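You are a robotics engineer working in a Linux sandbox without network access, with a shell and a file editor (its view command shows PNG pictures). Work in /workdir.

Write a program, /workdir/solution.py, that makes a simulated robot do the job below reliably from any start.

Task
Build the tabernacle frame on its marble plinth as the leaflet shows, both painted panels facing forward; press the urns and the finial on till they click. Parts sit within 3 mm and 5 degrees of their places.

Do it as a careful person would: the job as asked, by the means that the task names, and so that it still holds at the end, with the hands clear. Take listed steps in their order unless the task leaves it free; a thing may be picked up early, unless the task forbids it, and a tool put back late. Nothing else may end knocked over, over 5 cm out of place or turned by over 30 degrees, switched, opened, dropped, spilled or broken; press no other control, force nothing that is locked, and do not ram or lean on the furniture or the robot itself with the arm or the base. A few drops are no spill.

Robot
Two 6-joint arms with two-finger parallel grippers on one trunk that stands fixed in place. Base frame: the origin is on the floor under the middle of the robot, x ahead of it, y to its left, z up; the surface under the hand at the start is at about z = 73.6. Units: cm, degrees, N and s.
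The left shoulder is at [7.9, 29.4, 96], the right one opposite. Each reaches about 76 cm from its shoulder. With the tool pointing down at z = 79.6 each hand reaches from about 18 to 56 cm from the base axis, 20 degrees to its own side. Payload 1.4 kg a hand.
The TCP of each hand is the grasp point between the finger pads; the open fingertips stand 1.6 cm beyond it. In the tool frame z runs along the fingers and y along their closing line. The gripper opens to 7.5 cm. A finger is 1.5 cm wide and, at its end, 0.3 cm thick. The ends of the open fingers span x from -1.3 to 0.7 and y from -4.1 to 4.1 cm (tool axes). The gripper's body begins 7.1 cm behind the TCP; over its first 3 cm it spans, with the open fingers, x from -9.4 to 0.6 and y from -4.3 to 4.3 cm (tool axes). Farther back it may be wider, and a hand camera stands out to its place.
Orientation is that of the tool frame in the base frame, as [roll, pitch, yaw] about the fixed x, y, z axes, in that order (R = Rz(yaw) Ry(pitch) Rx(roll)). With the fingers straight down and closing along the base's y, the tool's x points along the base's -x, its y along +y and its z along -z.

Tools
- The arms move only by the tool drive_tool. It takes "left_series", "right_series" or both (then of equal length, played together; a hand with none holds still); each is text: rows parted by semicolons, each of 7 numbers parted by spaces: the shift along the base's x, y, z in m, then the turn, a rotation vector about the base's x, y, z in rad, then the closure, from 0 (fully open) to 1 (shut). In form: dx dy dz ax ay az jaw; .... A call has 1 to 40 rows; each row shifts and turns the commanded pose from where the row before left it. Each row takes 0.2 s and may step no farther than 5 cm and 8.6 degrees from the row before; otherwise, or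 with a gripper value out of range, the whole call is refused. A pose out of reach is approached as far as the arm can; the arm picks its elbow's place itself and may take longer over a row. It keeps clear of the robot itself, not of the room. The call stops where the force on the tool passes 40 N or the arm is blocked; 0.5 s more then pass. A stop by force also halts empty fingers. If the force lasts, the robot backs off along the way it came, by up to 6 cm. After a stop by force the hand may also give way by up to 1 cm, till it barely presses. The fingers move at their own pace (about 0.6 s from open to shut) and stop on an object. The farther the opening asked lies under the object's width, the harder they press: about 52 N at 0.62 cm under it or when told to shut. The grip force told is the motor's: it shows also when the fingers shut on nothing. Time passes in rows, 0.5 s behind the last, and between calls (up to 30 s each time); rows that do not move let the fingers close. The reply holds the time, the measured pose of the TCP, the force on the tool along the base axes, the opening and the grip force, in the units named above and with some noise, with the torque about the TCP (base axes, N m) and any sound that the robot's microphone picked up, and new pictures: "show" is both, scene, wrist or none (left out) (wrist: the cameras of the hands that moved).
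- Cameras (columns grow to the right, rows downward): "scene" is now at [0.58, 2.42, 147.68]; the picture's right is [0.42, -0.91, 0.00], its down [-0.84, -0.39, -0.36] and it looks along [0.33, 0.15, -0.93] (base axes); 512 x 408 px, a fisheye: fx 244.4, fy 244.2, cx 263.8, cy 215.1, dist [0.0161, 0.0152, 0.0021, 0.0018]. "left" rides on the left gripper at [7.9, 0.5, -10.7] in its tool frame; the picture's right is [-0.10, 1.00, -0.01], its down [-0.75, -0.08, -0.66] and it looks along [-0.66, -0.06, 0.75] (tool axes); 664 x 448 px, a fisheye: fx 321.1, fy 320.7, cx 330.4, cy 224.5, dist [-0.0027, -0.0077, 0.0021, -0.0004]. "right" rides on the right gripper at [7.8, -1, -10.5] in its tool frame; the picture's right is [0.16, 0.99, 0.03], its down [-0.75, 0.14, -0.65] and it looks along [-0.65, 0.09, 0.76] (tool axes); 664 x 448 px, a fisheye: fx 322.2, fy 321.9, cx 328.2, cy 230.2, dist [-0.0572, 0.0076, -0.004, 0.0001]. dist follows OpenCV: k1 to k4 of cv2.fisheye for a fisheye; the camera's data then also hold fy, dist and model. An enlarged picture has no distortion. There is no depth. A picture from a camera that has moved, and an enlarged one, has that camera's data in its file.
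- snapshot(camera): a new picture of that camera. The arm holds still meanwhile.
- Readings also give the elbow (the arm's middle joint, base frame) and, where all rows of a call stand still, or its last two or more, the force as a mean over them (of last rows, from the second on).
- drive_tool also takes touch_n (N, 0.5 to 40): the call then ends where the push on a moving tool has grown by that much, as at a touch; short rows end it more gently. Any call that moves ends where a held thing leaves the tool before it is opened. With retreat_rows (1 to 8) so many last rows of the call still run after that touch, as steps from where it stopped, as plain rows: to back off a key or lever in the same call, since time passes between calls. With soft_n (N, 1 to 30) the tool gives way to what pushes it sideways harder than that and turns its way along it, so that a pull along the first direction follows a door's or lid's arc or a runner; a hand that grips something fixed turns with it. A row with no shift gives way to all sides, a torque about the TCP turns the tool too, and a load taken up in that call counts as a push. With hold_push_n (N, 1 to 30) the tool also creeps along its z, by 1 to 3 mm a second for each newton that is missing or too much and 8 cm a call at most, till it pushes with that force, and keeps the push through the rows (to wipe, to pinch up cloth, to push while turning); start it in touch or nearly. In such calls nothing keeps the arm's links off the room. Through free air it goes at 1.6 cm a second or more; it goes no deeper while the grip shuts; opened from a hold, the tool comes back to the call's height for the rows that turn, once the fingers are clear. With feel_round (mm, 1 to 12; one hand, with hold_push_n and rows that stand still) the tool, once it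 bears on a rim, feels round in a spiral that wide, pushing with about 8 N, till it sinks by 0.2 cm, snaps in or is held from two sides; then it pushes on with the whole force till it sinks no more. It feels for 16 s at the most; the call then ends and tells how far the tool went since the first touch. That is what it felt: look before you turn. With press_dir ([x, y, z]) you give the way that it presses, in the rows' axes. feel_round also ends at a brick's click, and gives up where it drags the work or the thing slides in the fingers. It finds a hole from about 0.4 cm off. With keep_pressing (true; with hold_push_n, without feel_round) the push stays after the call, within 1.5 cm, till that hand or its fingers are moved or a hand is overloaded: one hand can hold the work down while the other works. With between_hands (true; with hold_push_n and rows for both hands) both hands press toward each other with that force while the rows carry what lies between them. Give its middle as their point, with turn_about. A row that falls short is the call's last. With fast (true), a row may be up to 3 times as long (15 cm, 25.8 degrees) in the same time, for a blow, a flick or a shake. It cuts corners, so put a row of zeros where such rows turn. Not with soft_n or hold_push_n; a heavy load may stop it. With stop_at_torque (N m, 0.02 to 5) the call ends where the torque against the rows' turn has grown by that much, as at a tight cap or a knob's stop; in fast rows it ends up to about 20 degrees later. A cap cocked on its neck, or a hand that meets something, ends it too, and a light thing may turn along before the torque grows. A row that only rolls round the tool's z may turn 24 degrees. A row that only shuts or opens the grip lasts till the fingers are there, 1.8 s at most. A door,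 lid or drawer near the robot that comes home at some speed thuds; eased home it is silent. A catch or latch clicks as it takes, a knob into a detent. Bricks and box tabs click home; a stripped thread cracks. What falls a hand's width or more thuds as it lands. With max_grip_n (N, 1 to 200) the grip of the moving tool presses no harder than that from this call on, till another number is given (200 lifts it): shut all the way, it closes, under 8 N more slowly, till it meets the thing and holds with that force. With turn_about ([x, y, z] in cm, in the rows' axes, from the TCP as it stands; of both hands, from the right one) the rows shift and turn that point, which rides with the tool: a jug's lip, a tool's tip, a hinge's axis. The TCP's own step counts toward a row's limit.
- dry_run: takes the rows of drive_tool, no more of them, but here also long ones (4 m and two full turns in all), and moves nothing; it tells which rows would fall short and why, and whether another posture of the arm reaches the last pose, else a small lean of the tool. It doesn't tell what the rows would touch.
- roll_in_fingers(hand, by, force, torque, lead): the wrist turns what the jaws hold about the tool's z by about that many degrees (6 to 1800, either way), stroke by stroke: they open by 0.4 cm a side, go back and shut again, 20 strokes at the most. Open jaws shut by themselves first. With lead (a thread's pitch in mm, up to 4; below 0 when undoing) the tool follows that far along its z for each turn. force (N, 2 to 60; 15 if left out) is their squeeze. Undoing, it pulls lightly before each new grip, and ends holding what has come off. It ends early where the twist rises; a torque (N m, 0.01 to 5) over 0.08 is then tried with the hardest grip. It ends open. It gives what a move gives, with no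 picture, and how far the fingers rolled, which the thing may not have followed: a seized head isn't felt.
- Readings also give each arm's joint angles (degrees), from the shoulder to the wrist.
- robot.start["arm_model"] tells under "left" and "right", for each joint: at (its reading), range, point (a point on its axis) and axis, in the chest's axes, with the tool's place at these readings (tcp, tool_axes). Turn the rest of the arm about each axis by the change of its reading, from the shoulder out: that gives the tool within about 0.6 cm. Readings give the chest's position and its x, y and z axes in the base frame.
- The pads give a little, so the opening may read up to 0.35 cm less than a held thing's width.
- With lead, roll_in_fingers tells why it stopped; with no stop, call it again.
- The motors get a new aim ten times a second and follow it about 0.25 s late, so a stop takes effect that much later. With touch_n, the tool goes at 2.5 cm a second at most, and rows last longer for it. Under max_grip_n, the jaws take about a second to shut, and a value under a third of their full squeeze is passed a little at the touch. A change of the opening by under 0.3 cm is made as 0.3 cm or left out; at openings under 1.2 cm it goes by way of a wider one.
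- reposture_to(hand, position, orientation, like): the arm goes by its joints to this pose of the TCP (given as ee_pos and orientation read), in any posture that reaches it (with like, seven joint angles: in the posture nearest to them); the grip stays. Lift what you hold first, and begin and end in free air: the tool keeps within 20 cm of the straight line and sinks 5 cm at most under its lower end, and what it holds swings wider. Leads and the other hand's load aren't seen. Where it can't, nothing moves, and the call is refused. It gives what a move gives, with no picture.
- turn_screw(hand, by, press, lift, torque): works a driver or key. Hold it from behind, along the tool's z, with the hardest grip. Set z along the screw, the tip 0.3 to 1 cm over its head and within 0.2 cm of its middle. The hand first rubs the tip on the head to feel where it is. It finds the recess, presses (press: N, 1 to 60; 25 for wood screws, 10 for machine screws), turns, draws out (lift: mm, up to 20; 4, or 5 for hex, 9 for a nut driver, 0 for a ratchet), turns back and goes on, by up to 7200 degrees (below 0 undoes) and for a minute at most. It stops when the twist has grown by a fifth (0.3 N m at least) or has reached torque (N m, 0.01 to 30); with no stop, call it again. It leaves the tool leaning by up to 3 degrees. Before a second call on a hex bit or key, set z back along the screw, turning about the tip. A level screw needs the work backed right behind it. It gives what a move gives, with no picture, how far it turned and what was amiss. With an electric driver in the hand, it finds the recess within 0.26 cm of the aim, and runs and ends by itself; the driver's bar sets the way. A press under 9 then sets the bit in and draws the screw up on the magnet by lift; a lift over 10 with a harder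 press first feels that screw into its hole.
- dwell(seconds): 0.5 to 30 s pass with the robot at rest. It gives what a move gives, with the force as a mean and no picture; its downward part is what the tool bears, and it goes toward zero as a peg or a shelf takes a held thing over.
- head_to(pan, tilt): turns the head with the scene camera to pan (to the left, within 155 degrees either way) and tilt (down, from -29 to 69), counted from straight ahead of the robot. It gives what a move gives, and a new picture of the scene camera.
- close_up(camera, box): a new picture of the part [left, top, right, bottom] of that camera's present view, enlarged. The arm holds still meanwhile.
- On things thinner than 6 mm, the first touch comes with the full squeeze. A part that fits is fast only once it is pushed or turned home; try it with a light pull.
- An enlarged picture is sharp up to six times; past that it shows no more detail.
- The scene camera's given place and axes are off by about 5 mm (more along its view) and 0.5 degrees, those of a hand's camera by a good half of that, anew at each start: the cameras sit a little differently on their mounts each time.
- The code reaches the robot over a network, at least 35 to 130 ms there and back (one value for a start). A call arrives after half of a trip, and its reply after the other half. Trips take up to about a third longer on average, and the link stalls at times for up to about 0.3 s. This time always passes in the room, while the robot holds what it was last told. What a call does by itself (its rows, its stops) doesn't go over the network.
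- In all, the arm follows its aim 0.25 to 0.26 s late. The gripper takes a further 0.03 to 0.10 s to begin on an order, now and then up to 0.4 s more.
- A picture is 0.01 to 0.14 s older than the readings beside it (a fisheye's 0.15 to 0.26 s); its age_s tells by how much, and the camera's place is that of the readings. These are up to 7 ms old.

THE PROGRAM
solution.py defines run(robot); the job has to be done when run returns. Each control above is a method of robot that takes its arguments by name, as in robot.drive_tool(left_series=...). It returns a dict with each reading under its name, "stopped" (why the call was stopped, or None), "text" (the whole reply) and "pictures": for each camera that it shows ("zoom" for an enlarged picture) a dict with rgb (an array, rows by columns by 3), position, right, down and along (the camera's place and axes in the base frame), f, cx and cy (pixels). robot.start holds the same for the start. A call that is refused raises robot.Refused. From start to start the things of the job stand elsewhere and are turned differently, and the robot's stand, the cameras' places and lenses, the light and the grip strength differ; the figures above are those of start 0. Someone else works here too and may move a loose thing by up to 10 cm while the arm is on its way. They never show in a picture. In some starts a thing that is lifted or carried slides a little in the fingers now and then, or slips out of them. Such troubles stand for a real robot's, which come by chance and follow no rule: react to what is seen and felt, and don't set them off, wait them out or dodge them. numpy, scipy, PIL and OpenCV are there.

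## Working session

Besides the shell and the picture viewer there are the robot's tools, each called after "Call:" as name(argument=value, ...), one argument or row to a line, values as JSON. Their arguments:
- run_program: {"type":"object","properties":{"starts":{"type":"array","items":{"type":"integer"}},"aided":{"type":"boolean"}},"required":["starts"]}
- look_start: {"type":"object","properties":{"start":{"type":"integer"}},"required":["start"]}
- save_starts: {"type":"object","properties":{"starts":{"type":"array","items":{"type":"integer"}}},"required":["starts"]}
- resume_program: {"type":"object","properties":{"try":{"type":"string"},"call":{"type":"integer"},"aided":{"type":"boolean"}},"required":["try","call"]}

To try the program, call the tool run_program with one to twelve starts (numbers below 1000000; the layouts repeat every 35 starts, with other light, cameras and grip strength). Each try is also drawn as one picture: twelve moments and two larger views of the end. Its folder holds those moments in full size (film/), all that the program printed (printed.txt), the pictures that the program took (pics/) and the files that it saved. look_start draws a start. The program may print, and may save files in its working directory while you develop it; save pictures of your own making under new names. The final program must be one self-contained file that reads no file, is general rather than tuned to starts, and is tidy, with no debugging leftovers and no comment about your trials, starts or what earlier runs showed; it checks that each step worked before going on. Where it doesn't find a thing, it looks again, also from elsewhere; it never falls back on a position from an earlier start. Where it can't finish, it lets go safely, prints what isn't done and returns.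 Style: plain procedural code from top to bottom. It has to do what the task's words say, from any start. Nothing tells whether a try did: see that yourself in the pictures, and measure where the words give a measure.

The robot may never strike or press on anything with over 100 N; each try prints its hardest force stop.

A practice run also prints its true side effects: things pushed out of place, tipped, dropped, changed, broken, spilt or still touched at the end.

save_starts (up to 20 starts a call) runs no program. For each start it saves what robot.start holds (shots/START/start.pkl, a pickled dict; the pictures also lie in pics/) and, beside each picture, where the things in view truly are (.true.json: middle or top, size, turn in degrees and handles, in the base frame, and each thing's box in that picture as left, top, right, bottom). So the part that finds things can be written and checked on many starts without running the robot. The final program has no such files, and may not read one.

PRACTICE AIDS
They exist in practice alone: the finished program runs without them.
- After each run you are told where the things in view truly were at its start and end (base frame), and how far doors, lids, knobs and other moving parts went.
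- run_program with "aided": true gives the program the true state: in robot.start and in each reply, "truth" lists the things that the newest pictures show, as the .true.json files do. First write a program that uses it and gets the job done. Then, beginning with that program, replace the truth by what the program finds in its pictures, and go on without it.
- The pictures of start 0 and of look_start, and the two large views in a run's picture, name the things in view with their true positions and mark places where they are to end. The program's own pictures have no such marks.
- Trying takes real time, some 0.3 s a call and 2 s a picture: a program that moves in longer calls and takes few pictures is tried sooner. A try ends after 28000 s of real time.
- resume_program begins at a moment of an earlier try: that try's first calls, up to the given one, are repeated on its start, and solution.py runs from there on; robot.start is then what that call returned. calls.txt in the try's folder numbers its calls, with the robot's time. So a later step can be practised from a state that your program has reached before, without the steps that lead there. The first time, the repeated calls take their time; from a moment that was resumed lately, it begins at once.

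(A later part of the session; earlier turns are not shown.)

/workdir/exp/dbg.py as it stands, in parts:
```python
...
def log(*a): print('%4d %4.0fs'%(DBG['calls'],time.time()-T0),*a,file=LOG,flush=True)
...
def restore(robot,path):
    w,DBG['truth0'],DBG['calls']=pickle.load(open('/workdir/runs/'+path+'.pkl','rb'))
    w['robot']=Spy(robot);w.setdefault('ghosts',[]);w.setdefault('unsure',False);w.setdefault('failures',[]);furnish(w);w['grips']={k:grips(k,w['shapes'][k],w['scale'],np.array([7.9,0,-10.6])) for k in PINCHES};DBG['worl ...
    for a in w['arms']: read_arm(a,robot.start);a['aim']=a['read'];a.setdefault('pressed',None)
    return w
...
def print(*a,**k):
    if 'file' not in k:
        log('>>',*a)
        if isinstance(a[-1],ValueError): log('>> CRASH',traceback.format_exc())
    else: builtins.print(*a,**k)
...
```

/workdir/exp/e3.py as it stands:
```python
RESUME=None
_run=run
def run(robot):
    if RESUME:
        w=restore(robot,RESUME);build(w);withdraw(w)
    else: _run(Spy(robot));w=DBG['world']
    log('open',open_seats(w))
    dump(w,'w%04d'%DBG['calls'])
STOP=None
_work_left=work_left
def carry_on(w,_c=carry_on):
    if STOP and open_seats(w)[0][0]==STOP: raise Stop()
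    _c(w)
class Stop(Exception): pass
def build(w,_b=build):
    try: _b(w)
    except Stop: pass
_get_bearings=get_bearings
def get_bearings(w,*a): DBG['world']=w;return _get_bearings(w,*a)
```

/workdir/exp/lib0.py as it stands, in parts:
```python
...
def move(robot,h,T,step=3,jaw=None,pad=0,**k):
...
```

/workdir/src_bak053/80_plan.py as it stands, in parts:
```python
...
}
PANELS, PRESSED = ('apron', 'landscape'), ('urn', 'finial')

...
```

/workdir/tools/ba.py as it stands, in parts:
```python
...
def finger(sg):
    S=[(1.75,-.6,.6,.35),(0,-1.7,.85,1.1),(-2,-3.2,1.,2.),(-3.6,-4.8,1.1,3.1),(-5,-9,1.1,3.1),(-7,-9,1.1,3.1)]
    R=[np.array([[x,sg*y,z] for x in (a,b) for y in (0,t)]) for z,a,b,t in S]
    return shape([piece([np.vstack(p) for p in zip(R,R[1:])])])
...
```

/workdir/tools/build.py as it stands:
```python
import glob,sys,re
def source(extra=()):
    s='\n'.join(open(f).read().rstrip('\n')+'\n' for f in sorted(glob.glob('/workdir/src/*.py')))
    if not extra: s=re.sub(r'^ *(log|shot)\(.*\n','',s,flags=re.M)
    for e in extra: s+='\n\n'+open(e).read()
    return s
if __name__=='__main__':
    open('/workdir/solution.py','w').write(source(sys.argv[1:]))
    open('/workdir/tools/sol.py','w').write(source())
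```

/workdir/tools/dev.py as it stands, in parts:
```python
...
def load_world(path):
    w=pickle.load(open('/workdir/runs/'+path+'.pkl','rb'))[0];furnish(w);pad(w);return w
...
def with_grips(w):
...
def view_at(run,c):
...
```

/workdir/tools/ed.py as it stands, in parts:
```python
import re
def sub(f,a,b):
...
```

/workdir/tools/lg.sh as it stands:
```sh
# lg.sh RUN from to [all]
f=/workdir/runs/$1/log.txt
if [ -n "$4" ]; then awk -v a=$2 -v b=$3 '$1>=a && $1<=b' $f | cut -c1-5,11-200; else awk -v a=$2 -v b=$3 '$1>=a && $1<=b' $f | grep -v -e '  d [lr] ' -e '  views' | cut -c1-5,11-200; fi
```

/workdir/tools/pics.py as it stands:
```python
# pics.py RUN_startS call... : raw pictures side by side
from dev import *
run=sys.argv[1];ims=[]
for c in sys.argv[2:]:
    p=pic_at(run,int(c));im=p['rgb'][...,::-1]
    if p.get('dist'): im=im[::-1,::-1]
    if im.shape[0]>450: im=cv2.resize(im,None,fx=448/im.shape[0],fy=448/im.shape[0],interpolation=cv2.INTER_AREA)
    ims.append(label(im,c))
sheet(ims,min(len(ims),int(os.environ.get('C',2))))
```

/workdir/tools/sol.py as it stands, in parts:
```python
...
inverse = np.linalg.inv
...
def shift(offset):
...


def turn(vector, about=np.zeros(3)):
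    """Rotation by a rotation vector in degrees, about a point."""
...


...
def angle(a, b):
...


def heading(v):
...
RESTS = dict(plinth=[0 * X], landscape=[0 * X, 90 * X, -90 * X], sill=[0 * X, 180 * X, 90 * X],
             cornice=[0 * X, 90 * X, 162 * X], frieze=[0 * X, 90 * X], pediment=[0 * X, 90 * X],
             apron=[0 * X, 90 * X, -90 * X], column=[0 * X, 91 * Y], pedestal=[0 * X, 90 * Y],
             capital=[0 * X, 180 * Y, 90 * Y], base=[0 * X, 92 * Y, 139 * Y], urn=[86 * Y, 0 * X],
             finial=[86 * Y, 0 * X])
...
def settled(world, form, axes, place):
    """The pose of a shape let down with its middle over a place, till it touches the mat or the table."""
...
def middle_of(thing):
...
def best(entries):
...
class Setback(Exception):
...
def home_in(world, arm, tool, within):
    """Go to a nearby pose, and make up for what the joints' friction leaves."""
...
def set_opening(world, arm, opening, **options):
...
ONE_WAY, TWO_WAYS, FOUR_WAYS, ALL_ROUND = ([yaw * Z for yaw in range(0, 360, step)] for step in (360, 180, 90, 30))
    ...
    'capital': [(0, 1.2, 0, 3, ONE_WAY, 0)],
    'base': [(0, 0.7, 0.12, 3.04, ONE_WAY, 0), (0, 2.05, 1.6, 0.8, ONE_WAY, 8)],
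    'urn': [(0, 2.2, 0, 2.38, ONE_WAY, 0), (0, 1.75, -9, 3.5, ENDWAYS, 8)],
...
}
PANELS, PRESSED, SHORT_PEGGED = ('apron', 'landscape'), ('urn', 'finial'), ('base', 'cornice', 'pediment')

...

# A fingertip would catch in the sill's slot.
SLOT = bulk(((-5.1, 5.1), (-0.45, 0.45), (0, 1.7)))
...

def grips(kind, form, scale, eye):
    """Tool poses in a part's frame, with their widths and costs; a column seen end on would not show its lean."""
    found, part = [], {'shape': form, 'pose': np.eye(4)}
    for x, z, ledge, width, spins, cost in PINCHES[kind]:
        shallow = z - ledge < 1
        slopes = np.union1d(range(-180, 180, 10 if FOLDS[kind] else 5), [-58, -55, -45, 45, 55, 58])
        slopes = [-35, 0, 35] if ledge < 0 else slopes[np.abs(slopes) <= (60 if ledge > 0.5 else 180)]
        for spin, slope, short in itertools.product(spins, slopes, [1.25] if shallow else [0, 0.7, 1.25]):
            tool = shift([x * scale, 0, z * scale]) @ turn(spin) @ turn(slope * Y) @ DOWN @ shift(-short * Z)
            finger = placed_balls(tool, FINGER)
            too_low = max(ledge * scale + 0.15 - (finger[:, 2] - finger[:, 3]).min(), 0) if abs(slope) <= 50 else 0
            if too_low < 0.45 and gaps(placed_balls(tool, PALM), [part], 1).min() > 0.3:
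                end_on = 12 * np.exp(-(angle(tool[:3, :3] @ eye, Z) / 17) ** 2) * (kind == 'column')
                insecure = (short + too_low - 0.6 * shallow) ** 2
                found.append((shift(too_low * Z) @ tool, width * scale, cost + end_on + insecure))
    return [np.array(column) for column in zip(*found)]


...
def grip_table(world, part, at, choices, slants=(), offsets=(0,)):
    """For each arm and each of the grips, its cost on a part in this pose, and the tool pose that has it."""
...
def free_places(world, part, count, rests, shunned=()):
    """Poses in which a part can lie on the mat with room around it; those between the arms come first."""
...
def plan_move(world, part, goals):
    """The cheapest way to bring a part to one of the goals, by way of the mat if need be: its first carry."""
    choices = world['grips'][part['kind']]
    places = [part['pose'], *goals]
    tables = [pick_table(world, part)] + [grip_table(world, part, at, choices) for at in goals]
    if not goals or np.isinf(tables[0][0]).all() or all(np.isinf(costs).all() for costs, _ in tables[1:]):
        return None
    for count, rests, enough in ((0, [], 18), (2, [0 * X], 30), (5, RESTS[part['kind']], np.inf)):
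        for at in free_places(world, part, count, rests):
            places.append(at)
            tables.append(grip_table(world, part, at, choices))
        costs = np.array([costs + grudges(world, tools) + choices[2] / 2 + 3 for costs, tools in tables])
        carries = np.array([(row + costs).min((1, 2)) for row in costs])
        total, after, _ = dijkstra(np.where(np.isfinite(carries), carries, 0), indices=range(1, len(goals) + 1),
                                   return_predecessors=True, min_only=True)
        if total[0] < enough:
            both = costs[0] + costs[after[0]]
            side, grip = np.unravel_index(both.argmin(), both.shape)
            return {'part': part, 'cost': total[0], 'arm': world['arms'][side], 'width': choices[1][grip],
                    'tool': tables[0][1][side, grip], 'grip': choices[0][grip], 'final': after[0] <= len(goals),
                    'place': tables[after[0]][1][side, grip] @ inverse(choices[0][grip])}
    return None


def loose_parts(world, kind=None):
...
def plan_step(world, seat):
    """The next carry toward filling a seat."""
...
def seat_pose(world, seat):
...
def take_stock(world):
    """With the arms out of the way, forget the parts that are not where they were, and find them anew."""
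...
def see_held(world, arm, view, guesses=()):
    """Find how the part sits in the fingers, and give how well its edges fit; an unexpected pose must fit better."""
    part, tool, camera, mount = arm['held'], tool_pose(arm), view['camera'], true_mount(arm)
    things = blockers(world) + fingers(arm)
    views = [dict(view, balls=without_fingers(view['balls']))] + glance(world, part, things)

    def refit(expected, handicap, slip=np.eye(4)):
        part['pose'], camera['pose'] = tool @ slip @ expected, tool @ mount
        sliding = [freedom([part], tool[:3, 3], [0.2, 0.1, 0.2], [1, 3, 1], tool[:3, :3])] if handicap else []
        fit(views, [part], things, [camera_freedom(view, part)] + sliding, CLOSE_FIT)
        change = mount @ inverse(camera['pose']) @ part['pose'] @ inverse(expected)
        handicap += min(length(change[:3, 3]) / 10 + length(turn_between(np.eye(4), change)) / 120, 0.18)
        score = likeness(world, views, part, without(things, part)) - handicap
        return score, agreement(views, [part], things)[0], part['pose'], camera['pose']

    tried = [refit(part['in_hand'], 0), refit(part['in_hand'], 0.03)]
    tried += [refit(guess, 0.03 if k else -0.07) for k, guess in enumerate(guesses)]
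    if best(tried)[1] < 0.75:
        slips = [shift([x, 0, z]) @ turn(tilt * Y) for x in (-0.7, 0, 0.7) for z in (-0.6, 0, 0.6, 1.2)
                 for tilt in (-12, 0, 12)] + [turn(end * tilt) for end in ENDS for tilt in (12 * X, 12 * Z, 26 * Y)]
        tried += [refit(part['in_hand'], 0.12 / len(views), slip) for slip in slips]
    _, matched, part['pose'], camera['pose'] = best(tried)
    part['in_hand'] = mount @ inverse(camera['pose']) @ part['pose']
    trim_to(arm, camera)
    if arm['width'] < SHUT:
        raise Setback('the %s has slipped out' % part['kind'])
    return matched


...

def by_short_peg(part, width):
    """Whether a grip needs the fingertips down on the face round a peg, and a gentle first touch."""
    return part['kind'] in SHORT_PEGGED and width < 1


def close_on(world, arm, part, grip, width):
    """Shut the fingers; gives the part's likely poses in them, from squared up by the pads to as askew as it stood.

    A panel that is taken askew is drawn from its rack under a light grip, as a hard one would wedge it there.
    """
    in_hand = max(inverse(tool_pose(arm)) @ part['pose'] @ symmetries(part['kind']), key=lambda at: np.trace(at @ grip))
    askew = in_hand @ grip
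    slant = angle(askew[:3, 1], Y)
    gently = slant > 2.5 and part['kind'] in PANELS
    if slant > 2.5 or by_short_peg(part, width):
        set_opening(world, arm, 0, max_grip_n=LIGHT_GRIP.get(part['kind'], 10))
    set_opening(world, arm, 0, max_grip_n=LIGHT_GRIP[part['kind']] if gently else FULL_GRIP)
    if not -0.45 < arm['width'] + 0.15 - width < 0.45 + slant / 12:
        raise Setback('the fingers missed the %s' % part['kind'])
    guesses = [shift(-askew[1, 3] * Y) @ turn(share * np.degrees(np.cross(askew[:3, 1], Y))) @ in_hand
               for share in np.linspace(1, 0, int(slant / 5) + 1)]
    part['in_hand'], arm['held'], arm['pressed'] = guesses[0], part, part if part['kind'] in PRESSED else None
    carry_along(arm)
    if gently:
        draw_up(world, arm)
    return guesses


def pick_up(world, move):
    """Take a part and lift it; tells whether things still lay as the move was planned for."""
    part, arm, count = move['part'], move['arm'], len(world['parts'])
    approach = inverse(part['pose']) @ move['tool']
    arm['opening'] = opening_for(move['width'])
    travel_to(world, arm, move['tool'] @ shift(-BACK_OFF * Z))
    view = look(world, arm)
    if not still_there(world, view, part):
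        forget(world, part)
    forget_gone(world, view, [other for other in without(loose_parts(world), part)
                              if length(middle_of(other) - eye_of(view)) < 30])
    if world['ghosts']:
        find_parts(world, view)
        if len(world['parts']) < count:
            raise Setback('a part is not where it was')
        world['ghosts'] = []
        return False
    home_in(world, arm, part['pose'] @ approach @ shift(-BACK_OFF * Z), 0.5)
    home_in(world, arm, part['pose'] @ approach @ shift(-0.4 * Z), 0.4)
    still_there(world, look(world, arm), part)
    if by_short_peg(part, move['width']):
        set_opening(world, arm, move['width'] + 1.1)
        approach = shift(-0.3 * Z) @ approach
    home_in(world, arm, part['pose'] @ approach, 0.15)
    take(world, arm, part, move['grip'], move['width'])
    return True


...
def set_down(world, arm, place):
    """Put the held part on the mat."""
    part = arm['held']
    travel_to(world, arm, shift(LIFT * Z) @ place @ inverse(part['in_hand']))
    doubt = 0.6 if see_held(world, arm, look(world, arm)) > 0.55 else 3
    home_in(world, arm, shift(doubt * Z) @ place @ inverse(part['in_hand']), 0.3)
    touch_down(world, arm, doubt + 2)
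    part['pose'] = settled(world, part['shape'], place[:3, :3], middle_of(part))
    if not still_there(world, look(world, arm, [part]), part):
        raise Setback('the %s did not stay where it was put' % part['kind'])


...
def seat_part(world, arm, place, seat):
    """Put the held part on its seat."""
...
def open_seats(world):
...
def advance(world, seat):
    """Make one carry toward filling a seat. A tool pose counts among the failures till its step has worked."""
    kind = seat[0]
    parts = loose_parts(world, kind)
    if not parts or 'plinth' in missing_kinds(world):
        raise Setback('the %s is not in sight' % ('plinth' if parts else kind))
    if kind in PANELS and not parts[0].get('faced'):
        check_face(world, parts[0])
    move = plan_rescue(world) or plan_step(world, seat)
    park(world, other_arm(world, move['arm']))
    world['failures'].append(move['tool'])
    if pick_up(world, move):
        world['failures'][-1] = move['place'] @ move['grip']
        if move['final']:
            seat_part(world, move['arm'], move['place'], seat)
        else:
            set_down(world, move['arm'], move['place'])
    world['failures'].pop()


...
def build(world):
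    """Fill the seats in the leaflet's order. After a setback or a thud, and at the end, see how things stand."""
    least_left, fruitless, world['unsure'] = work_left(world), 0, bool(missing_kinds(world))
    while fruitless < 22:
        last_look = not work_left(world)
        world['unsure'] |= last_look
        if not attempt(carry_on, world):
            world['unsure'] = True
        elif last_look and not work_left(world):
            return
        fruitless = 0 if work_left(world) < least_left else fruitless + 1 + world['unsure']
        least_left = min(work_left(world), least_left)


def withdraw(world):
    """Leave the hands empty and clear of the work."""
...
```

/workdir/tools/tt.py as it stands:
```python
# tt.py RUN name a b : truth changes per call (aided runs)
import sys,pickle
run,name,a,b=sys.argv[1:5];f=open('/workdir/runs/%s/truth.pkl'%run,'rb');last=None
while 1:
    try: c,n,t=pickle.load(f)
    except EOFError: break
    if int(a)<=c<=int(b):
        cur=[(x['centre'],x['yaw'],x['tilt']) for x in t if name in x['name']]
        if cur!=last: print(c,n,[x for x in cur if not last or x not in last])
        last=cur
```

```bash
cd /workdir/tools; python tt.py 056_start196 "column base" 226 305 | cut -c1-120 | head -24; bash lg.sh 056_start196 236 250 all | cut -c1-170
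```

```text
226 drive_tool [([52.5, 3.4, 76.1], -102.0, 0), ([66.2, -30.3, 76.1], 53.0, 0)]
227 drive_tool [([52.4, 3.3, 76.1], -102.0, 0)]
228 drive_tool [([52.2, 3.4, 78.9], -102.0, 1)]
231 close_up []
232 drive_tool [([41.6, 10.4, 85.7], -110.0, 0)]
233 snapshot [([66.2, -30.3, 76.1], 53.0, 0)]
234 drive_tool [([41.5, 10.4, 83.9], -110.0, 1)]
236 drive_tool [([41.5, 10.6, 83.0], -111.0, 0)]
238 drive_tool [([41.4, 10.5, 83.0], -110.0, 0)]
239 snapshot []
240 drive_tool [([41.4, 10.6, 81.9], -111.0, 0)]
241 drive_tool [([41.4, 10.6, 81.9], -110.0, 0)]
242 drive_tool [([41.4, 10.6, 81.8], -111.0, 0)]
245 snapshot [([66.2, -30.3, 76.1], 53.0, 0)]
280 drive_tool [([66.2, -30.3, 76.1], 55.0, 0)]
281 drive_tool [([66.0, -30.2, 78.6], 55.0, 1)]
282 drive_tool [([66.2, -30.2, 79.7], 55.0, 0)]
285 drive_tool [([37.3, -2.7, 86.1], 78.0, 1)]
287 drive_tool [([37.1, -2.4, 83.4], 78.0, 1)]
289 drive_tool [([37.3, -2.7, 83.0], 77.0, 1)]
291 drive_tool [([32.5, 13.9, 76.5], -110.0, 80), ([37.3, -2.6, 81.9], 77.0, 1)]
292 drive_tool [([31.4, 14.8, 76.0], -111.0, 140), ([37.2, -2.6, 81.9], 77.0, 1)]
293 drive_tool [([37.2, -2.6, 81.8], 77.0, 0)]
 236        d l F 13 [-0.07  0.13 -0.89] miss [0.07 0.01 0.03] 0.2 [0. 0. 1.] [ 28.  30.  99.  38.  81. -28.] 
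 237    look left [ 28.  30.  99.  38.  81. -28.] m0.85 d0.05 a0.11
 237    views [array([ 0.85, 86.17])] [0.68 0.65] 2
 237    held base m0.85 [-0. -0.  0.] [-0.  0. -0.] w 2.81
 237      hov [0. 0. 0.] [0.16 0.05 0.05] [-0.1 -0.1 -0.1] sight -62
 238        d l F 13 [-0.07 -0.06  0.01] miss [ 0.02  0.02 -0.03] 0.2 [ 1. -0.  0.] [ 29.  30.  99.  38.  82. -28.] 
 239    look left [ 29.  30.  99.  38.  82. -28.] m0.84 d0.02 a0.07
 239    views [array([ 0.85, 86.17])] [0.69 0.68] 2
 239    held base m0.85 [-0. -0.  0.] [-0. -0. -0.] w 2.81
 239      hov [0. 0. 0.] [ 0.08 -0.02  0.02] [ 0.1 -0.2  0.1] sight -62
 240        d l T 8 [ 0.03 -0.04 -1.23] miss [-0.08  0.03  0.07] 0.3 [0. 0. 2.] [ 29.  31. 100.  35.  82. -28.] 
 240      low -0.06 [-0.    0.01  0.02] [ 0.2  0.  -0.1] [0. 0. 2.]
 241        d l F 4 [-0.08  0.03  0.07] miss [0.01 0.01 0.  ] 0.0 [ 2. -1.  1.] [ 29.  31. 100.  36.  82. -28.] 
 242        d l F 3 [0. 0. 0.] miss [ 0.02 -0.02 -0.1 ] 0.1 [ 1. -0.  1.] [ 29.  31. 100.  35.  81. -28.] 
 243        d l F 3 [0. 0. 0.] miss [-0.04 -0.02 -0.08] 0.1 [ 3. -1.  1.] [ 29.  31. 100.  35.  81. -28.] 
 244        d l F 12 [-0.37  0.77  4.43] miss [-0.32 -0.   -0.59] 0.8 [-1. -0. -2.] [ 28.  26.  98.  43.  81. -28.] 
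 245    look left [ 28.  26.  98.  43.  81. -28.] m0.84 d0.12 a0.15
 246     seen [0.49 0.26 0.23 0.27] [ 0.04 -0.01  0.  ] [-0.2   0.11 -0.  ] 1 1
 247        d l F 23 [-12.97  12.75  49.43] miss [ 0.18 -0.08  0.4 ] 0.5 [ 0. -0.  1.] [ 16. -34.  74.  50.  89.  -0.] 
 248     seen [0.46 0.31 0.03 0.28] [0.01 0.01 0.  ] [-0.09  0.15 -0.  ] 0 1
 248  dump base
 248  == landscape 8 right False w0.9 tilt 20 20
 249        d r F 28 [ 28.63  -4.88 -49.15] miss [-0.12  0.08  0.61] 0.9 [-1.  1.  2.] [ 2. 42. 71. 44. 93.  5.] 
 250    look right [ 2. 42. 71. 44. 93.  4.] m0.89 d0.05 a0.17
```

```bash
cd /workdir/tools; bash lg.sh 056_start196 286 297 all | cut -c1-170; python tt.py 056_start196 "sill" 284 297; python tt.py 056_start196 "plinth" 284 297; python tt.py 056_start196 "pedestal" 284 297; python pics.py 056_start196 290 296
```

```text
 286    look right [ 42.  14. 119.  10.  91.   3.] m0.84 d0.10 a0.06
 286    views [array([ 0.88, 87.96])] [0.71 0.66] 2
 286    held base m0.88 [-0. -0.  0.] [0. 0. 0.] w 2.73
 287        d r F 13 [-0.1   0.06 -2.68] miss [-0.05  0.13 -0.07] 0.2 [-0.  0.  1.] [ 43.  17. 122.   4.  91.   3.] 
 288    look right [ 43.  17. 122.   4.  91.   3.] m0.87 d0.12 a0.16
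 288    views [array([ 0.84, 87.96])] [0.69 0.65] 2
 288    held base m0.84 [0. 0. 0.] [-0.  0. -0.] w 2.73
 289        d r F 13 [ 0.16 -0.26 -0.39] miss [ 0.06 -0.02  0.05] 0.3 [0. 1. 0.] [ 42.  18. 122.   3.  91.   3.] 
 290    look right [ 42.  18. 122.   3.  91.   3.] m0.87 d0.10 a0.15
 290    views [array([ 0.82, 87.96])] [0.66 0.64] 2
 290    held base m0.82 [ 0.  0. -0.] [-0. -0. -0.] w 2.69
 290      hov [0. 0. 0.] [ 0.08 -0.02  0.  ] [-0.  -0.1 -0.2] sight 45
 291        d r T 8 [ 0.01  0.02 -1.3 ] miss [-0.06  0.02  0.14] 0.2 [-1. -1.  2.] [ 42.  19. 123.   1.  91.   3.] 
 291      low -0.06 [0.02 0.01 0.08] [ 0.2 -0.  -0.1] [-1. -1.  2.]
 292        d r F 4 [-0.06  0.02  0.14] miss [-0.01 -0.    0.  ] 0.1 [1. 1. 0.] [ 42.  19. 123.   1.  91.   3.] 
 293        d r F 3 [0. 0. 0.] miss [-0.03 -0.06 -0.11] 0.2 [-2. -1. -0.] [ 42.  19. 123.   1.  91.   3.] 
 294        d r F 3 [0. 0. 0.] miss [0.05 0.02 0.01] 0.2 [0. 1. 1.] [ 42.  19. 123.   1.  91.   3.] 
 295        d r F 12 [-1.4  -1.41  4.12] miss [ 0.02  0.1  -0.33] 0.2 [ 2.  2. -1.] [ 42.  11. 124.   9.  91.   3.] 
 296    look right [ 42.  11. 124.   9.  91.   3.] m0.85 d0.08 a0.15
 297     seen [0.58 0.26 0.21 0.4 ] [ 0.03  0.05 -0.  ] [-0.07  0.02  0.  ] 1 1
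 297  dump column
 297  == column 8 right True w1.8 tilt 25 25
284 snapshot [([39.3, 3.9, 80.1], -107.0, 0)]
284 snapshot [([39.3, 4.0, 76.4], -107.0, 0)]
284 snapshot [([41.4, 10.6, 79.1], 162.0, 0), ([37.2, -2.7, 79.1], -107.0, 0)]
291 drive_tool [([41.4, 10.6, 79.1], 163.0, 0), ([37.2, -2.7, 79.1], -108.0, 0)]
```

View /workdir/v/a.png

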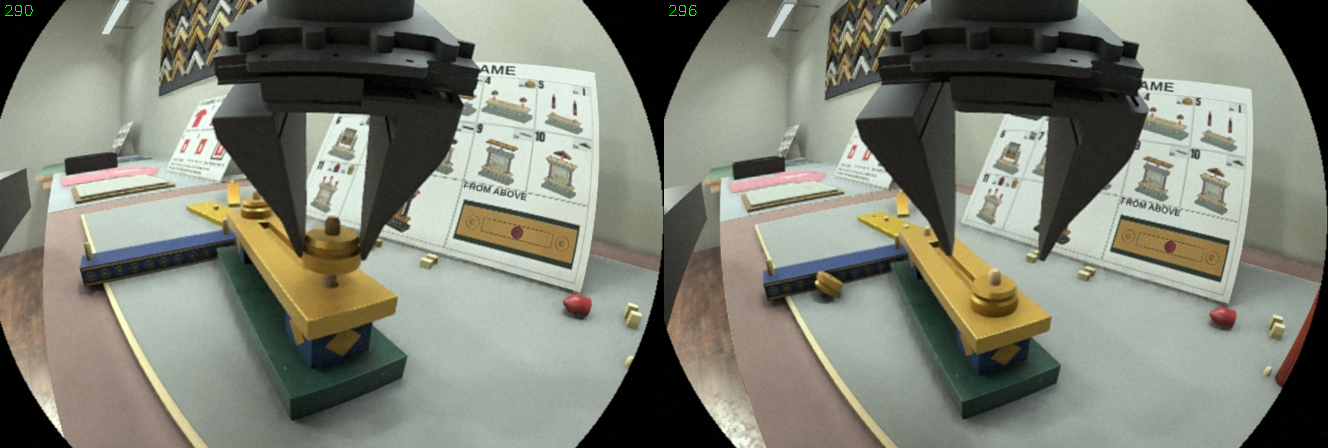

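```bash
cd /workdir/tools
python tt.py 056_start185 "capital" 740 1176 | cut -c1-110 | awk 'NR<=4 || NR%1==0' | grep -v "\[\]" | grep -v snapshot | head -64;  bash lg.sh 056_start185 1038 1057 all | grep -v "views" | cut -c1-150
```

```text
740 drive_tool [([53.2, -21.5, 76.3], 57.0, 0), ([51.6, 0.7, 76.9], -17.0, 72)]
741 drive_tool [([53.1, -21.5, 76.3], 57.0, 0)]
742 drive_tool [([52.9, -21.5, 79.4], 57.0, 0)]
745 drive_tool [([52.7, -21.5, 80.1], 57.0, 0)]
746 drive_tool [([52.7, -21.5, 76.3], 57.0, 0)]
819 drive_tool [([52.8, -21.6, 76.3], 57.0, 0)]
820 drive_tool [([52.6, -21.6, 79.0], 57.0, 1)]
823 drive_tool [([33.6, -0.8, 80.3], 59.0, 0)]
825 drive_tool [([33.3, -0.9, 77.3], 59.0, 0)]
826 drive_tool [([33.1, -0.8, 76.9], 60.0, 0)]
827 drive_tool [([33.1, -0.7, 76.3], 60.0, 0)]
839 drive_tool [([33.2, -0.7, 76.4], 60.0, 0)]
840 drive_tool [([33.0, -0.5, 79.2], 60.0, 1)]
843 drive_tool [([48.8, 26.3, 98.1], 76.0, 1)]
846 drive_tool [([48.6, 27.1, 95.8], 78.0, 1)]
849 drive_tool [([48.6, 26.8, 96.0], 78.0, 0)]
852 drive_tool [([48.6, 26.6, 95.8], 77.0, 0)]
855 drive_tool [([48.7, 26.6, 94.7], 77.0, 0)]
856 drive_tool [([48.6, 26.6, 94.0], 77.0, 0)]
858 drive_tool [([48.7, 26.7, 92.9], 77.0, 0)]
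1014 drive_tool [([51.7, 0.8, 77.0], -16.0, 71)]
1015 drive_tool [([51.4, 0.7, 79.5], -16.0, 72)]
1016 drive_tool [([51.7, 0.8, 80.5], -16.0, 71)]
1019 drive_tool [([46.1, 12.2, 99.3], 76.0, 160)]
1020 drive_tool [([45.7, 12.4, 99.1], 77.0, 161)]
1023 drive_tool [([45.1, 12.9, 97.4], 77.0, 176)]
1025 close_up [([45.1, 12.8, 97.4], 77.0, 176)]
1026 drive_tool [([45.4, 12.4, 96.5], 77.0, 176)]
1029 drive_tool [([45.4, 12.3, 96.6], 77.0, 176)]
1032 drive_tool [([45.5, 12.4, 96.4], 77.0, 176)]
1035 drive_tool [([45.5, 12.4, 96.6], 77.0, 176)]
1038 drive_tool [([45.5, 12.4, 95.1], 77.0, 176)]
1039 drive_tool [([45.5, 12.4, 94.8], 77.0, 176)]
1040 drive_tool [([45.5, 12.3, 94.6], 77.0, 176)]
1041 drive_tool [([45.4, 12.6, 92.9], 79.0, 180)]
1064 drive_tool [([45.2, 12.7, 92.9], 88.0, 179)]
1065 drive_tool [([45.0, 12.6, 96.4], 88.0, 179)]
1068 drive_tool [([45.4, 12.9, 97.2], 78.0, 180)]
1070 drive_tool [([45.4, 12.9, 97.0], 78.0, 180)]
1072 drive_tool [([45.4, 12.8, 100.1], 78.0, 179)]
1074 drive_tool [([33.8, 20.5, 80.4], 61.0, 168)]
1076 drive_tool [([34.4, 20.2, 77.9], 60.0, 167)]
1077 drive_tool [([34.4, 20.2, 77.0], 60.0, 167)]
1078 drive_tool [([34.3, 20.1, 76.7], 60.0, 167)]
1079 drive_tool [([34.4, 20.3, 76.6], 60.0, 168)]
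1080 drive_tool [([34.4, 20.3, 76.7], 60.0, 168)]
1081 drive_tool [([34.4, 20.2, 76.3], 60.0, 180)]
1103 drive_tool [([34.5, 20.3, 76.3], 59.0, 180)]
1104 drive_tool [([34.3, 20.4, 79.6], 59.0, 179)]
1107 drive_tool [([46.1, 12.4, 97.5], 75.0, 175)]
1110 drive_tool [([45.2, 12.6, 97.2], 75.0, 176)]
1113 drive_tool [([45.2, 12.7, 96.6], 75.0, 176)]
1116 drive_tool [([45.2, 12.7, 95.4], 75.0, 176)]
1117 drive_tool [([45.2, 12.7, 94.9], 75.0, 176)]
1119 drive_tool [([45.4, 12.6, 92.9], 75.0, 180)]
1141 drive_tool [([45.2, 12.6, 92.9], 75.0, 179)]
1142 drive_tool [([45.3, 12.6, 96.4], 75.0, 179)]
1146 drive_tool [([45.3, 12.5, 98.3], 77.0, 180)]
1149 drive_tool [([45.6, 12.8, 96.5], 78.0, 179)]
1152 drive_tool [([45.5, 12.7, 96.2], 77.0, 179)]
1155 drive_tool [([45.5, 12.6, 95.2], 77.0, 179)]
1156 drive_tool [([45.4, 12.6, 94.5], 77.0, 179)]
1158 drive_tool [([45.4, 12.6, 92.9], 73.0, 180)]
1038        d r T 8 [ 0.   -0.06 -1.31] miss [-0.03  0.07 -0.11] 0.2 [-1.  0.  1.] [  64.   56.   63.   34.  158. -117.] 
1038      low 0.54 [ 0.02 -0.06  0.42] [-0.2 -0.1 -0.3] [-1.  0.  1.]
1039        d r T 6 [-0.    0.01 -0.54] miss [0.   0.03 0.08] 0.2 [-1.  1.  2.] [  64.   57.   63.   33.  158. -117.] 
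1039      low 0.00 [ 0.05 -0.1   0.08] [-0.2 -0.1 -0.3] [-1.  1.  2.]
1040        d r F 4 [0.   0.03 0.08] miss [ 0.    0.   -0.21] 0.3 [-1. -1.  0.] [  64.   57.   63.   33.  158. -117.] 
1041        d r F 3 [0. 0. 0.] miss [ 0.   -0.01 -0.1 ] 0.5 [-1. -4.  0.] [  64.   57.   63.   34.  158. -117.] 
1042        d r F 3 [0. 0. 0.] miss [-0.03  0.    0.11] 0.3 [-1. -2.  1.] [  64.   57.   63.   34.  158. -117.] 
1043        d r F 12 [-3.63  0.95  2.85] miss [ 0.28 -0.07 -0.11] 0.8 [-1. -9. -1.] [  68.   56.   58.   49.  159. -108.] 
1044    look right [  68.   56.   57.   49.  159. -108.] m0.79 d0.22 a0.15
1045     seen [ 0.24 -0.16 -0.06 -0.13] [-0.07  0.   -0.08] [ 0.26 -0.04 -2.15] 1 1
1047        d r F 59 [-14.44 -36.61  37.77] miss [ 0.05  0.2  -0.45] 1.1 [-1.  1. -1.] [ 17. -35.  75.  51.  91.  -0.] 
1048     seen [ 0.28 -0.19 -0.1  -0.13] [-0.08 -0.26 -0.06] [ 0.26 -0.11 -0.94] 0 1
1048  >> Setback: the capital does not sit on its seat
1057    find [] [] missing []
1057  dump capital
1057  == capital 11 right True w2.9 tilt 45 45
```

```bash
cd /workdir/tools; python tt.py 056_start185 "capital" 500 740 | cut -c1-110 | grep -v "\[\]" | grep -v snapshot | head -5; for a in "185 549 584" "187 317 335" "196 311 337" "166 323 345" "138 308 355"; do set -- $a; echo "-- $1"; bash lg.sh 056_start$1 $2 $3 all | grep -E "held |>>|views|!" | cut -c1-150 | head -9; done;  bash lg.sh 056_start196 716 724 all | cut -c1-150
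```

```text
500 drive_tool [([53.2, -21.5, 76.3], 57.0, 0), ([51.3, -0.9, 76.3], -10.0, 0)]
554 drive_tool [([51.6, 0.7, 76.9], -17.0, 72)]
-- 185
 549  >> Setback: practice drop of the column
 553    views [array([  0.6, 125.1]), array([ 0.91, 32.9 ])] [0.38 0.44 0.01 0.27 0.08 0.03] 44
 553    held column m0.66 [ 0.06 -0.03 -0.05] [-1.24 -1.11  0.67] w 1.57
 556    views [array([  0.74, 128.1 ]), array([ 0.94, 58.9 ])] [0.45 0.52] 2
 556    held column m0.80 [-0.04 -0.06  0.19] [ 0.33  0.45 -0.21] w 1.57
 559  >> Setback: the left hand is held up
 563    views [array([  0.68, 125.2 ]), array([ 0.87, 73.9 ])] [0.14 0.26 0.01 0.07 0.08 0.  ] 44
 563    held column m0.75 [-0.04 -0.02  0.15] [ 1.93 14.99 -1.53] w 1.57
 565    views [array([  0.64, 129.9 ])] [0.23 0.34 0.12 0.19 0.04 0.14] 44
-- 187
 318  >> Setback: practice drop of the column
-- 196
 311  >> Setback: practice drop of the column
 315    views [array([  0.56, 113.  ]), array([ 0.92, 40.9 ])] [0.46 0.44 0.02 0.14 0.09 0.03] 44
 315    held column m0.65 [-0.  0.  0.] [0. 0. 0.] w 1.48
 317    views [array([  0.57, 119.4 ])] [ 0.11  0.26 -0.08 -0.01 -0.04 -0.04] 44
 317    held column m0.57 [-0.05 -0.02 -0.06] [ 3.09 -2.46 -1.28] w 1.44
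 320  >> Setback: the right hand is held up
 324    views [array([ 0.74, 95.6 ]), array([ 0.14, 64.9 ])] [ 0.11  0.15 -0.01  0.01  0.   -0.01] 44
 324    held column m0.50 [ 0.13 -0.04 -0.07] [-3.15  2.3   1.45] w 0.62
 327    views [array([ 0.75, 95.6 ]), array([ 0. , 24.6])] [0.33 0.29 0.15 0.19 0.11 0.16] 44
-- 166
 323  >> Setback: practice drop of the column
 327    views [array([  0.65, 103.2 ]), array([ 0.75, 83.9 ])] [0.54 0.42 0.05 0.23 0.21 0.04] 44
 327    held column m0.70 [ 0. -0. -0.] [-0. -0. -0.] w 0.6
 330    views [array([ 0.6, 99.8]), array([ 0.89, 29.6 ])] [0.5  0.42 0.14 0.22 0.1  0.18] 44
 330    held column m0.67 [ 0. -0. -0.] [ 0. -0.  0.] w 0.6
 331  >> Setback: the left arm was held up
 335    views [array([  0.78, 112.7 ])] [0.19 0.44] 2
 335    held column m0.78 [ 0.01  0.18 -0.03] [ 2.09  5.06 -1.2 ] w 0.6
 338    views [array([  0.7, 131.6]), array([  0.85, 101.2 ])] [ 0.18  0.23 -0.05  0.03  0.08 -0.04] 44
-- 138
 308  >> Setback: practice drop of the column
 311    views [array([  0.83, 101.9 ])] [0.33 0.26] 2
 311    held column m0.83 [-0. -0. -0.] [-0. -0. -0.] w 0.63
 313    views [array([  0.83, 101.9 ])] [0.57 0.54] 2
 313    held column m0.83 [0. 0. 0.] [0. 0. 0.] w 0.63
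 314  >> Setback: the left arm was held up
 318    views [array([  0.79, 100.9 ])] [0.27 0.33] 2
 318    held column m0.79 [ 0.17 -0.02 -0.29] [ 0.44  4.21 -0.53] w 0.65
 320    views [array([  0.78, 100.9 ])] [0.53 0.49] 2
 716        d l F 3 [0. 0. 0.] miss [0. 0. 0.] 0.0 [ 1. -0. -1.] [ 14.  47.  85.  53. 109. -66.] 
 717    look left [ 14.  47.  85.  53. 109. -66.] m0.98 d0.08 a0.07
 718    views [array([  0.99, 218.48]), array([ 0.9, 53.1])] [0.92 0.91 1.01] 3
 718    held cornice m0.97 [ 0.   -0.03  0.06] [0.39 0.64 0.08] w 5.11
 719     ! stopped in row 12 (left hand): the held thing left the tool; the commanded pose is now the measured one ['stopped in row 12 (left hand): th
 719        d l F 68 [ -7.28 -24.81  19.56] miss [10.12 21.6  -9.75] 138.8 [-1.  0. -0.] [ 16.  35.  80.  53. 108. -43.] 
 720        d l F 4 [ 0.  0. -0.] miss [-0.   -0.    0.01] 0.0 [0. 0. 0.] [ 16.  35.  80.  53. 108. -43.] 
 720  >> Setback: the left arm was stopped in row 12 (left hand): the held thing left the tool; the commanded pose is now the measured one
 721        d l F 4 [ 0.  0. -0.] miss [-0. -0.  0.] 0.0 [ 0.  0. -0.] [ 16.  35.  80.  53. 108. -43.] 
 722        d l F 4 [ 0.  0. -0.] miss [-0. -0.  0.] 0.0 [0. 0. 0.] [ 16.  35.  80.  53. 108. -43.] 
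 723        d l F 3 [0. 0. 0.] miss [-0.02  0.    0.  ] 0.0 [-2.  1. -1.] [ 16.  35.  80.  53. 108. -43.] 
 724        d l F 3 [0. 0. 0.] miss [ 0.   -0.02  0.  ] 0.0 [-1.  1. -0.] [ 16.  35.  80.  53. 108. -43.] 
```

```bash
cd /workdir/tools; cat > e.py <<'E'
from ed import *
sub('85',"""    if best(tried)[1] < 0.75:
""","""    if arm['width'] < part['width'] - 0.25:
        tried += [refit(shift(-drop * tool[2, :3]) @ part['in_hand'], 0.03) for drop in np.arange(1, 7, 0.5)]
    if best(tried)[1] < 0.75:
""")
sub('85',"""    part['in_hand'] = mount @ inverse(camera['pose']) @ part['pose']
""","""    part['in_hand'], part['width'] = mount @ inverse(camera['pose']) @ part['pose'], arm['width']
""")
sub('85',"""    part['in_hand'], arm['held'], arm['pressed'] = guesses[0], part, part if part['kind'] in PRESSED else None
""","""    part['in_hand'], part['width'] = guesses[0], width - 0.15
    arm['held'], arm['pressed'] = part, part if part['kind'] in PRESSED else None
""")
sub('85',"""        set_opening(world, arm, move['width'] + 1.1)
        approach = shift(-0.3 * Z) @ approach
""","""        home_in(world, arm, part['pose'] @ shift(0.25 * Z) @ approach, 0.15)
        set_opening(world, arm, move['width'] + 1.1)
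        approach = shift(-0.22 * Z) @ approach
""")
sub('80',"""            too_low = max(ledge * scale + 0.15 - (finger[:, 2] - finger[:, 3]).min(), 0) if abs(slope) <= 50 else 0
""","""            too_low = max(ledge * scale + 0.15 - (finger[:, 2] - finger[:, 3]).min(), 0)
            too_low *= abs(slope) <= 50 or by_short_peg(kind, width)
""")
sub('85','''def by_short_peg(part, width):
    """Whether a grip needs the fingertips down on the face round a peg, and a gentle first touch."""
    return part['kind'] in SHORT_PEGGED and width < 1


''','')
sub('80','''def grips(kind''','''def by_short_peg(kind, width):
    """Whether a grip needs the fingertips down on the face round a peg, and a gentle first touch."""
    return kind in ('base', 'cornice', 'pediment') and width < 1


def grips(kind''')
sub('80',"""PANELS, PRESSED, SHORT_PEGGED = ('apron', 'landscape'), ('urn', 'finial'), ('base', 'cornice', 'pediment')""","""PANELS, PRESSED = ('apron', 'landscape'), ('urn', 'finial')""")
sub('85',"by_short_peg(part, width)","by_short_peg(part['kind'], width)")
sub('85',"by_short_peg(part, move['width'])","by_short_peg(part['kind'], move['width'])")
E
python e.py; cat > t.py <<'E'
from dev import *
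sol.glance=lambda *a:[]
for run,c in (('056_start185',552),('056_start196',314),('056_start166',326),('056_start138',311)):
    c=max(x for x in (int(f[-8:-4]) for f in glob.glob('/workdir/runs/%s/k*.pkl'%run)) if x<=c)
    w,arm,v=view_at(run,c);p=arm['held'];p['width']=1.85;h=p['in_hand'].copy()
    m=see_held(w,arm,v);print(run,c,m,(p['in_hand']-h)[:3,3],p['pose'][2,3]-w['mat']['pose'][2,3],angle(p['pose'][:3,2],Z))
for run,c in (('056_start196',348),('056_start196',369),('056_start196',443),('046_start55',299),('043_start120',571)):
  c=max(x for x in (int(f[-8:-4]) for f in glob.glob('/workdir/runs/%s/w*.pkl'%run)) if x<=c)
  for dis in (8,20,99):
    w=with_grips(load_world('%s/w%04d'%(run,c)));w['failures']=[]
    ch=w['grips']['base'];ch[2][ch[1]<1]+=dis-8
    seat=[s for s in open_seats(w) if s[0]=='base'][0];out=[]
    for n in range(5):
        mv=plan_step(w,seat);out.append('%.0f w%.1f %.0f>%.0f (t%.0f>%.0f)'%(mv['cost'],mv['width'],angle(mv['part']['pose'][:3,2],Z),angle(mv['place'][:3,2],Z),angle(mv['tool'][:3,2],-Z),angle((mv['place']@mv['grip'])[:3,2],-Z)));mv['part']['pose']=mv['place']
        if mv['final']: break
    print(run,c,dis,' | '.join(out),flush=True)
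E
time python t.py
```

```text
056_start185 552 0.8571428571428571 [2.06 0.09 3.52] 2.5914132020469935 1.453916434377417
056_start196 314 0.9364361850549696 [ 1.83 -0.05  3.93] 2.3115277720715284 0.3853518631441398
056_start166 326 0.975239167135622 [ 1.88 -0.05  3.89] 2.2924651786406827 0.35041837064583625
056_start138 311 0.9148603222441173 [3.4  0.   3.09] 2.177833205682134 1.22364242444625
056_start196 348 8 41 w2.8 139>92 (t30>38) | 18 w0.7 92>0 (t37>55)
056_start196 348 20 53 w2.8 139>92 (t30>38) | 30 w0.7 92>0 (t37>55)
056_start196 348 99 132 w2.8 139>92 (t30>38) | 109 w0.7 92>0 (t37>55)
056_start196 369 8 26 w2.8 92>92 (t8>8) | 19 w0.7 92>0 (t37>55)
056_start196 369 20 38 w2.8 92>92 (t8>8) | 31 w0.7 92>0 (t37>55)
056_start196 369 99 117 w2.8 92>92 (t8>8) | 110 w0.7 92>0 (t37>55)
056_start196 443 8 19 w0.7 92>0 (t37>55)
056_start196 443 20 31 w0.7 92>0 (t37>55)
056_start196 443 99 110 w0.7 92>0 (t37>55)
046_start55 299 8 19 w0.7 92>0 (t37>55)
046_start55 299 20 31 w0.7 92>0 (t37>55)
046_start55 299 99 110 w0.7 92>0 (t37>55)
043_start120 571 8 29 w2.9 92>92 (t2>2) | 22 w0.8 92>0 (t37>55)
043_start120 571 20 41 w2.9 92>92 (t2>2) | 34 w0.8 92>0 (t37>55)
043_start120 571 99 120 w2.9 92>92 (t2>2) | 113 w0.8 92>0 (t37>55)
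real	0m56.375s
user	1m41.012s
sys	0m0.329s
```

```bash
cd /workdir/tools; cat > t.py <<'E'
from dev import *
w=with_grips(load_world('056_start196/w0443'));w['failures']=[]
ch=w['grips']['base'];body=ch[1]>1
sl=np.degrees(np.arctan2(-ch[0][:,0,2],-ch[0][:,2,2])).round()
seat=[s for s in open_seats(w) if s[0]=='base'][0];p=loose_parts(w,'base')[0]
def show(n,at):
    c,_=grip_table(w,p,at,ch);c=c.min(0);ok=np.isfinite(c)&body
    print(n,at[:2,3].round(),round(heading(at[:3,2]+1e-9)),{int(s):round(float(x)) for s,x in zip(sl[ok],c[ok]) if 25<abs(s)<75})
print(sl[body]);print(ch[0][body][:,:3,3][np.abs(sl[body])<=60][::4])
show('seat',seat_pose(w,seat));show('now',p['pose'])
for at in free_places(w,p,5,[0*X]): show('up',at)
for at in list(free_places(w,p,5,[92*Y]))[::5]: show('lie',at)
E
python t.py
```

```text
[-180. -175. -170. -165. -160. -155. -150. -145. -140. -135. -130. -125. -120. -115. -110. -105. -100.  -95.  -90.  -85.  -80.  -75.  -70.  -65.  -60.  -58.  -55.  -50.  -45.  -40.  -35.  -30.  -25.
  -20.  -15.  -10.   -5.   -0.    5.   10.   15.   20.   25.   30.   35.   55.   58.   60.   65.   70.   75.   80.   85.   90.   95.  100.  105.  110.  115.  120.  125.  130.  135.  140.  145.  150.
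  155.  160.  165.  170.  175.]
[[-1.08  0.    1.28]
 [-0.88  0.    1.8 ]
 [-0.53  0.    1.99]
 [-0.11  0.    2.  ]
 [ 0.32  0.    2.04]
 [ 0.72  0.    1.97]]
seat [42. 11.] -90 {-50: 4, -45: 4, -40: 4, -35: 4, -30: 4, 30: 3, 35: 3}
now [33. 28.] 89 {-70: 0, -65: 1, -60: 1, -58: 1, -55: 1, 55: 3, 58: 2, 60: 2, 65: 1, 70: 1}
up [32. 10.] 45 {-45: 2, -40: 1, -35: 1, -30: 1, 30: 1, 35: 1}
up [48. -7.] 45 {-45: 2, -40: 1, -35: 1, -30: 1, 30: 2, 35: 2}
up [ 42. -21.] 45 {-45: 2, -40: 1, -35: 1, -30: 1, 30: 1, 35: 4}
up [49.  6.] 45 {-45: 2, -40: 2, -35: 1, -30: 1, 30: 2, 35: 3}
up [33. 29.] 45 {-45: 2, -40: 1, -35: 2, -30: 1, 30: 1, 35: 1}
lie [31. 10.] 0 {}
lie [31. 10.] 30 {70: 9}
lie [32.  9.] 60 {55: 3, 58: 3, 60: 2, 65: 2, 70: 1}
lie [32.  9.] 90 {-65: 19, 55: 2, 58: 2, 60: 1, 65: 1, 70: 1}
lie [33.  9.] 120 {-70: 4, 55: 1, 58: 1, 60: 1, 65: 1, 70: 1}
lie [33. 10.] 150 {-70: 10, 60: 16, 65: 3, 70: 1}
lie [34. 10.] 180 {}
lie [33. 11.] -150 {-70: 1, -65: 3, 60: 7, 65: 5, 70: 1}
lie [33. 11.] -120 {-70: 0, -65: 1, -60: 1, -58: 1, -55: 1, 55: 1, 58: 1, 60: 1, 65: 1, 70: 1}
lie [32. 11.] -90 {55: 5, 58: 4, 60: 3, 65: 2, 70: 1}
lie [32. 11.] -60 {70: 9}
lie [31. 11.] -30 {55: 14, 58: 12, 60: 6, 65: 2, 70: 1}
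```

```bash
cd /workdir/tools; cat > e.py <<'E'
from ed import *
sub('80',"(0, 2.05, 1.6, 0.8, ONE_WAY, 8)","(0, 2.05, 1.6, 0.8, ONE_WAY, 20)")
sub('80',"""    for count, rests, enough in ((0, [], 18), (2, [0 * X], 30), (5, RESTS[part['kind']], np.inf)):
""","""    any_way = RESTS[part['kind']] + RIGHTING.get(part['kind'], [])
    for count, rests, enough in ((0, [], 18), (2, [0 * X], 30), (5, any_way, np.inf)):
""")
sub('80',"""# A fingertip would catch""","""# A base may be let go with this tilt, from which it drops upright.
RIGHTING = {'base': [20 * Y]}

# A fingertip would catch""")
sub('85',"""    part['pose'] = settled(world, part['shape'], place[:3, :3], middle_of(part))
""","""    rest = turn(np.degrees(np.cross(place[:3, 2], Z)) * (place[2, 2] > 0.9)) @ place
    part['pose'] = settled(world, part['shape'], rest[:3, :3], middle_of(part))
""")
sub('90',"""            seat_part(world, move['arm'], move['place'], seat)
""","""            seat_part(world, move['arm'], move['place'], seat)
            world['unsure'] |= kind == 'base'
""")
sub('90','''    """Fill the seats in the leaflet's order. After a setback or a thud, and at the end, see how things stand."""
''','''    """Fill the seats in the leaflet's order.

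    See how things stand after a setback or a thud, after the bases, which can drop off unheard, and at the end.
    """
''')
E
python e.py; cat > t.py <<'E'
from dev import *
for run,c in (('056_start196',348),('056_start196',369),('056_start196',443),('046_start55',299),('043_start120',571),('056_start188',261),('056_start187',271),('050_start141',240)):
    c=max(x for x in (int(f[-8:-4]) for f in glob.glob('/workdir/runs/%s/w*.pkl'%run)) if x<=c)
    w=with_grips(load_world('%s/w%04d'%(run,c)));w['failures']=[]
    seat=[s for s in open_seats(w) if s[0]=='base'][0];out=[]
    for n in range(5):
        mv=plan_step(w,seat);out.append('%.0f w%.1f %.0f>%.0f (t%.0f>%.0f)'%(mv['cost'],mv['width'],angle(mv['part']['pose'][:3,2],Z),angle(mv['place'][:3,2],Z),angle(mv['tool'][:3,2],-Z),angle((mv['place']@mv['grip'])[:3,2],-Z)));P=mv['place'];p=mv['part'];p['pose']=P
        if mv['final']: break
        p['pose']=settled(w,p['shape'],(turn(np.degrees(np.cross(P[:3, 2], Z)) * (P[2, 2] > 0.9)) @ P)[:3,:3],middle_of(p))
    print(run,c,' | '.join(out),flush=True)
E
time python t.py
cat > ../exp/e7.py <<'E'
RESUMES=[('056_start188/w0261','column',False),('056_start196/w0297','column',True),('053_start172/w0506','finial',False)]
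def run(robot):
    global STOP
    def when(p): return next(float(l.split()[1]) for l in open('/workdir/runs/%s/calls.txt'%p.split('/')[0]) if int(l.split()[0])==int(p[-4:]))
    path,STOP,unsure=min(RESUMES,key=lambda r:abs(when(r[0])-robot.start['t']))
    w=restore(robot,path)
    if unsure: take_stock(w)
    build(w);withdraw(w);log('open',open_seats(w))
E
cd ..; ls runs/056_start188/w026* runs/056_start196/w029* runs/053_start172/w050*; python tools/build.py exp/dbg.py exp/e3.py exp/e7.py
```

```text
056_start196 348 41 w2.8 139>92 (t33>33) | 19 w2.8 92>20 (t37>35) | 10 w2.8 0>0 (t5>5)
056_start196 369 20 w2.8 92>20 (t37>35) | 10 w2.8 0>0 (t5>5)
056_start196 443 19 w2.8 92>20 (t37>35) | 10 w2.8 0>0 (t5>5)
046_start55 299 19 w2.8 92>20 (t34>38) | 11 w2.8 0>0 (t15>15)
043_start120 571 20 w2.9 92>20 (t37>35) | 11 w2.9 0>0 (t25>25)
056_start188 261 59 w0.8 0>0 (t46>45)
056_start187 271 32 w0.7 0>0 (t10>10)
050_start141 240 26 w3.0 0>0 (t40>40)
runs/053_start172/w0506.pkl
runs/056_start188/w0261.pkl
runs/056_start196/w0297.pkl
real	0m46.336s
user	1m25.800s
sys	0m0.630s
```

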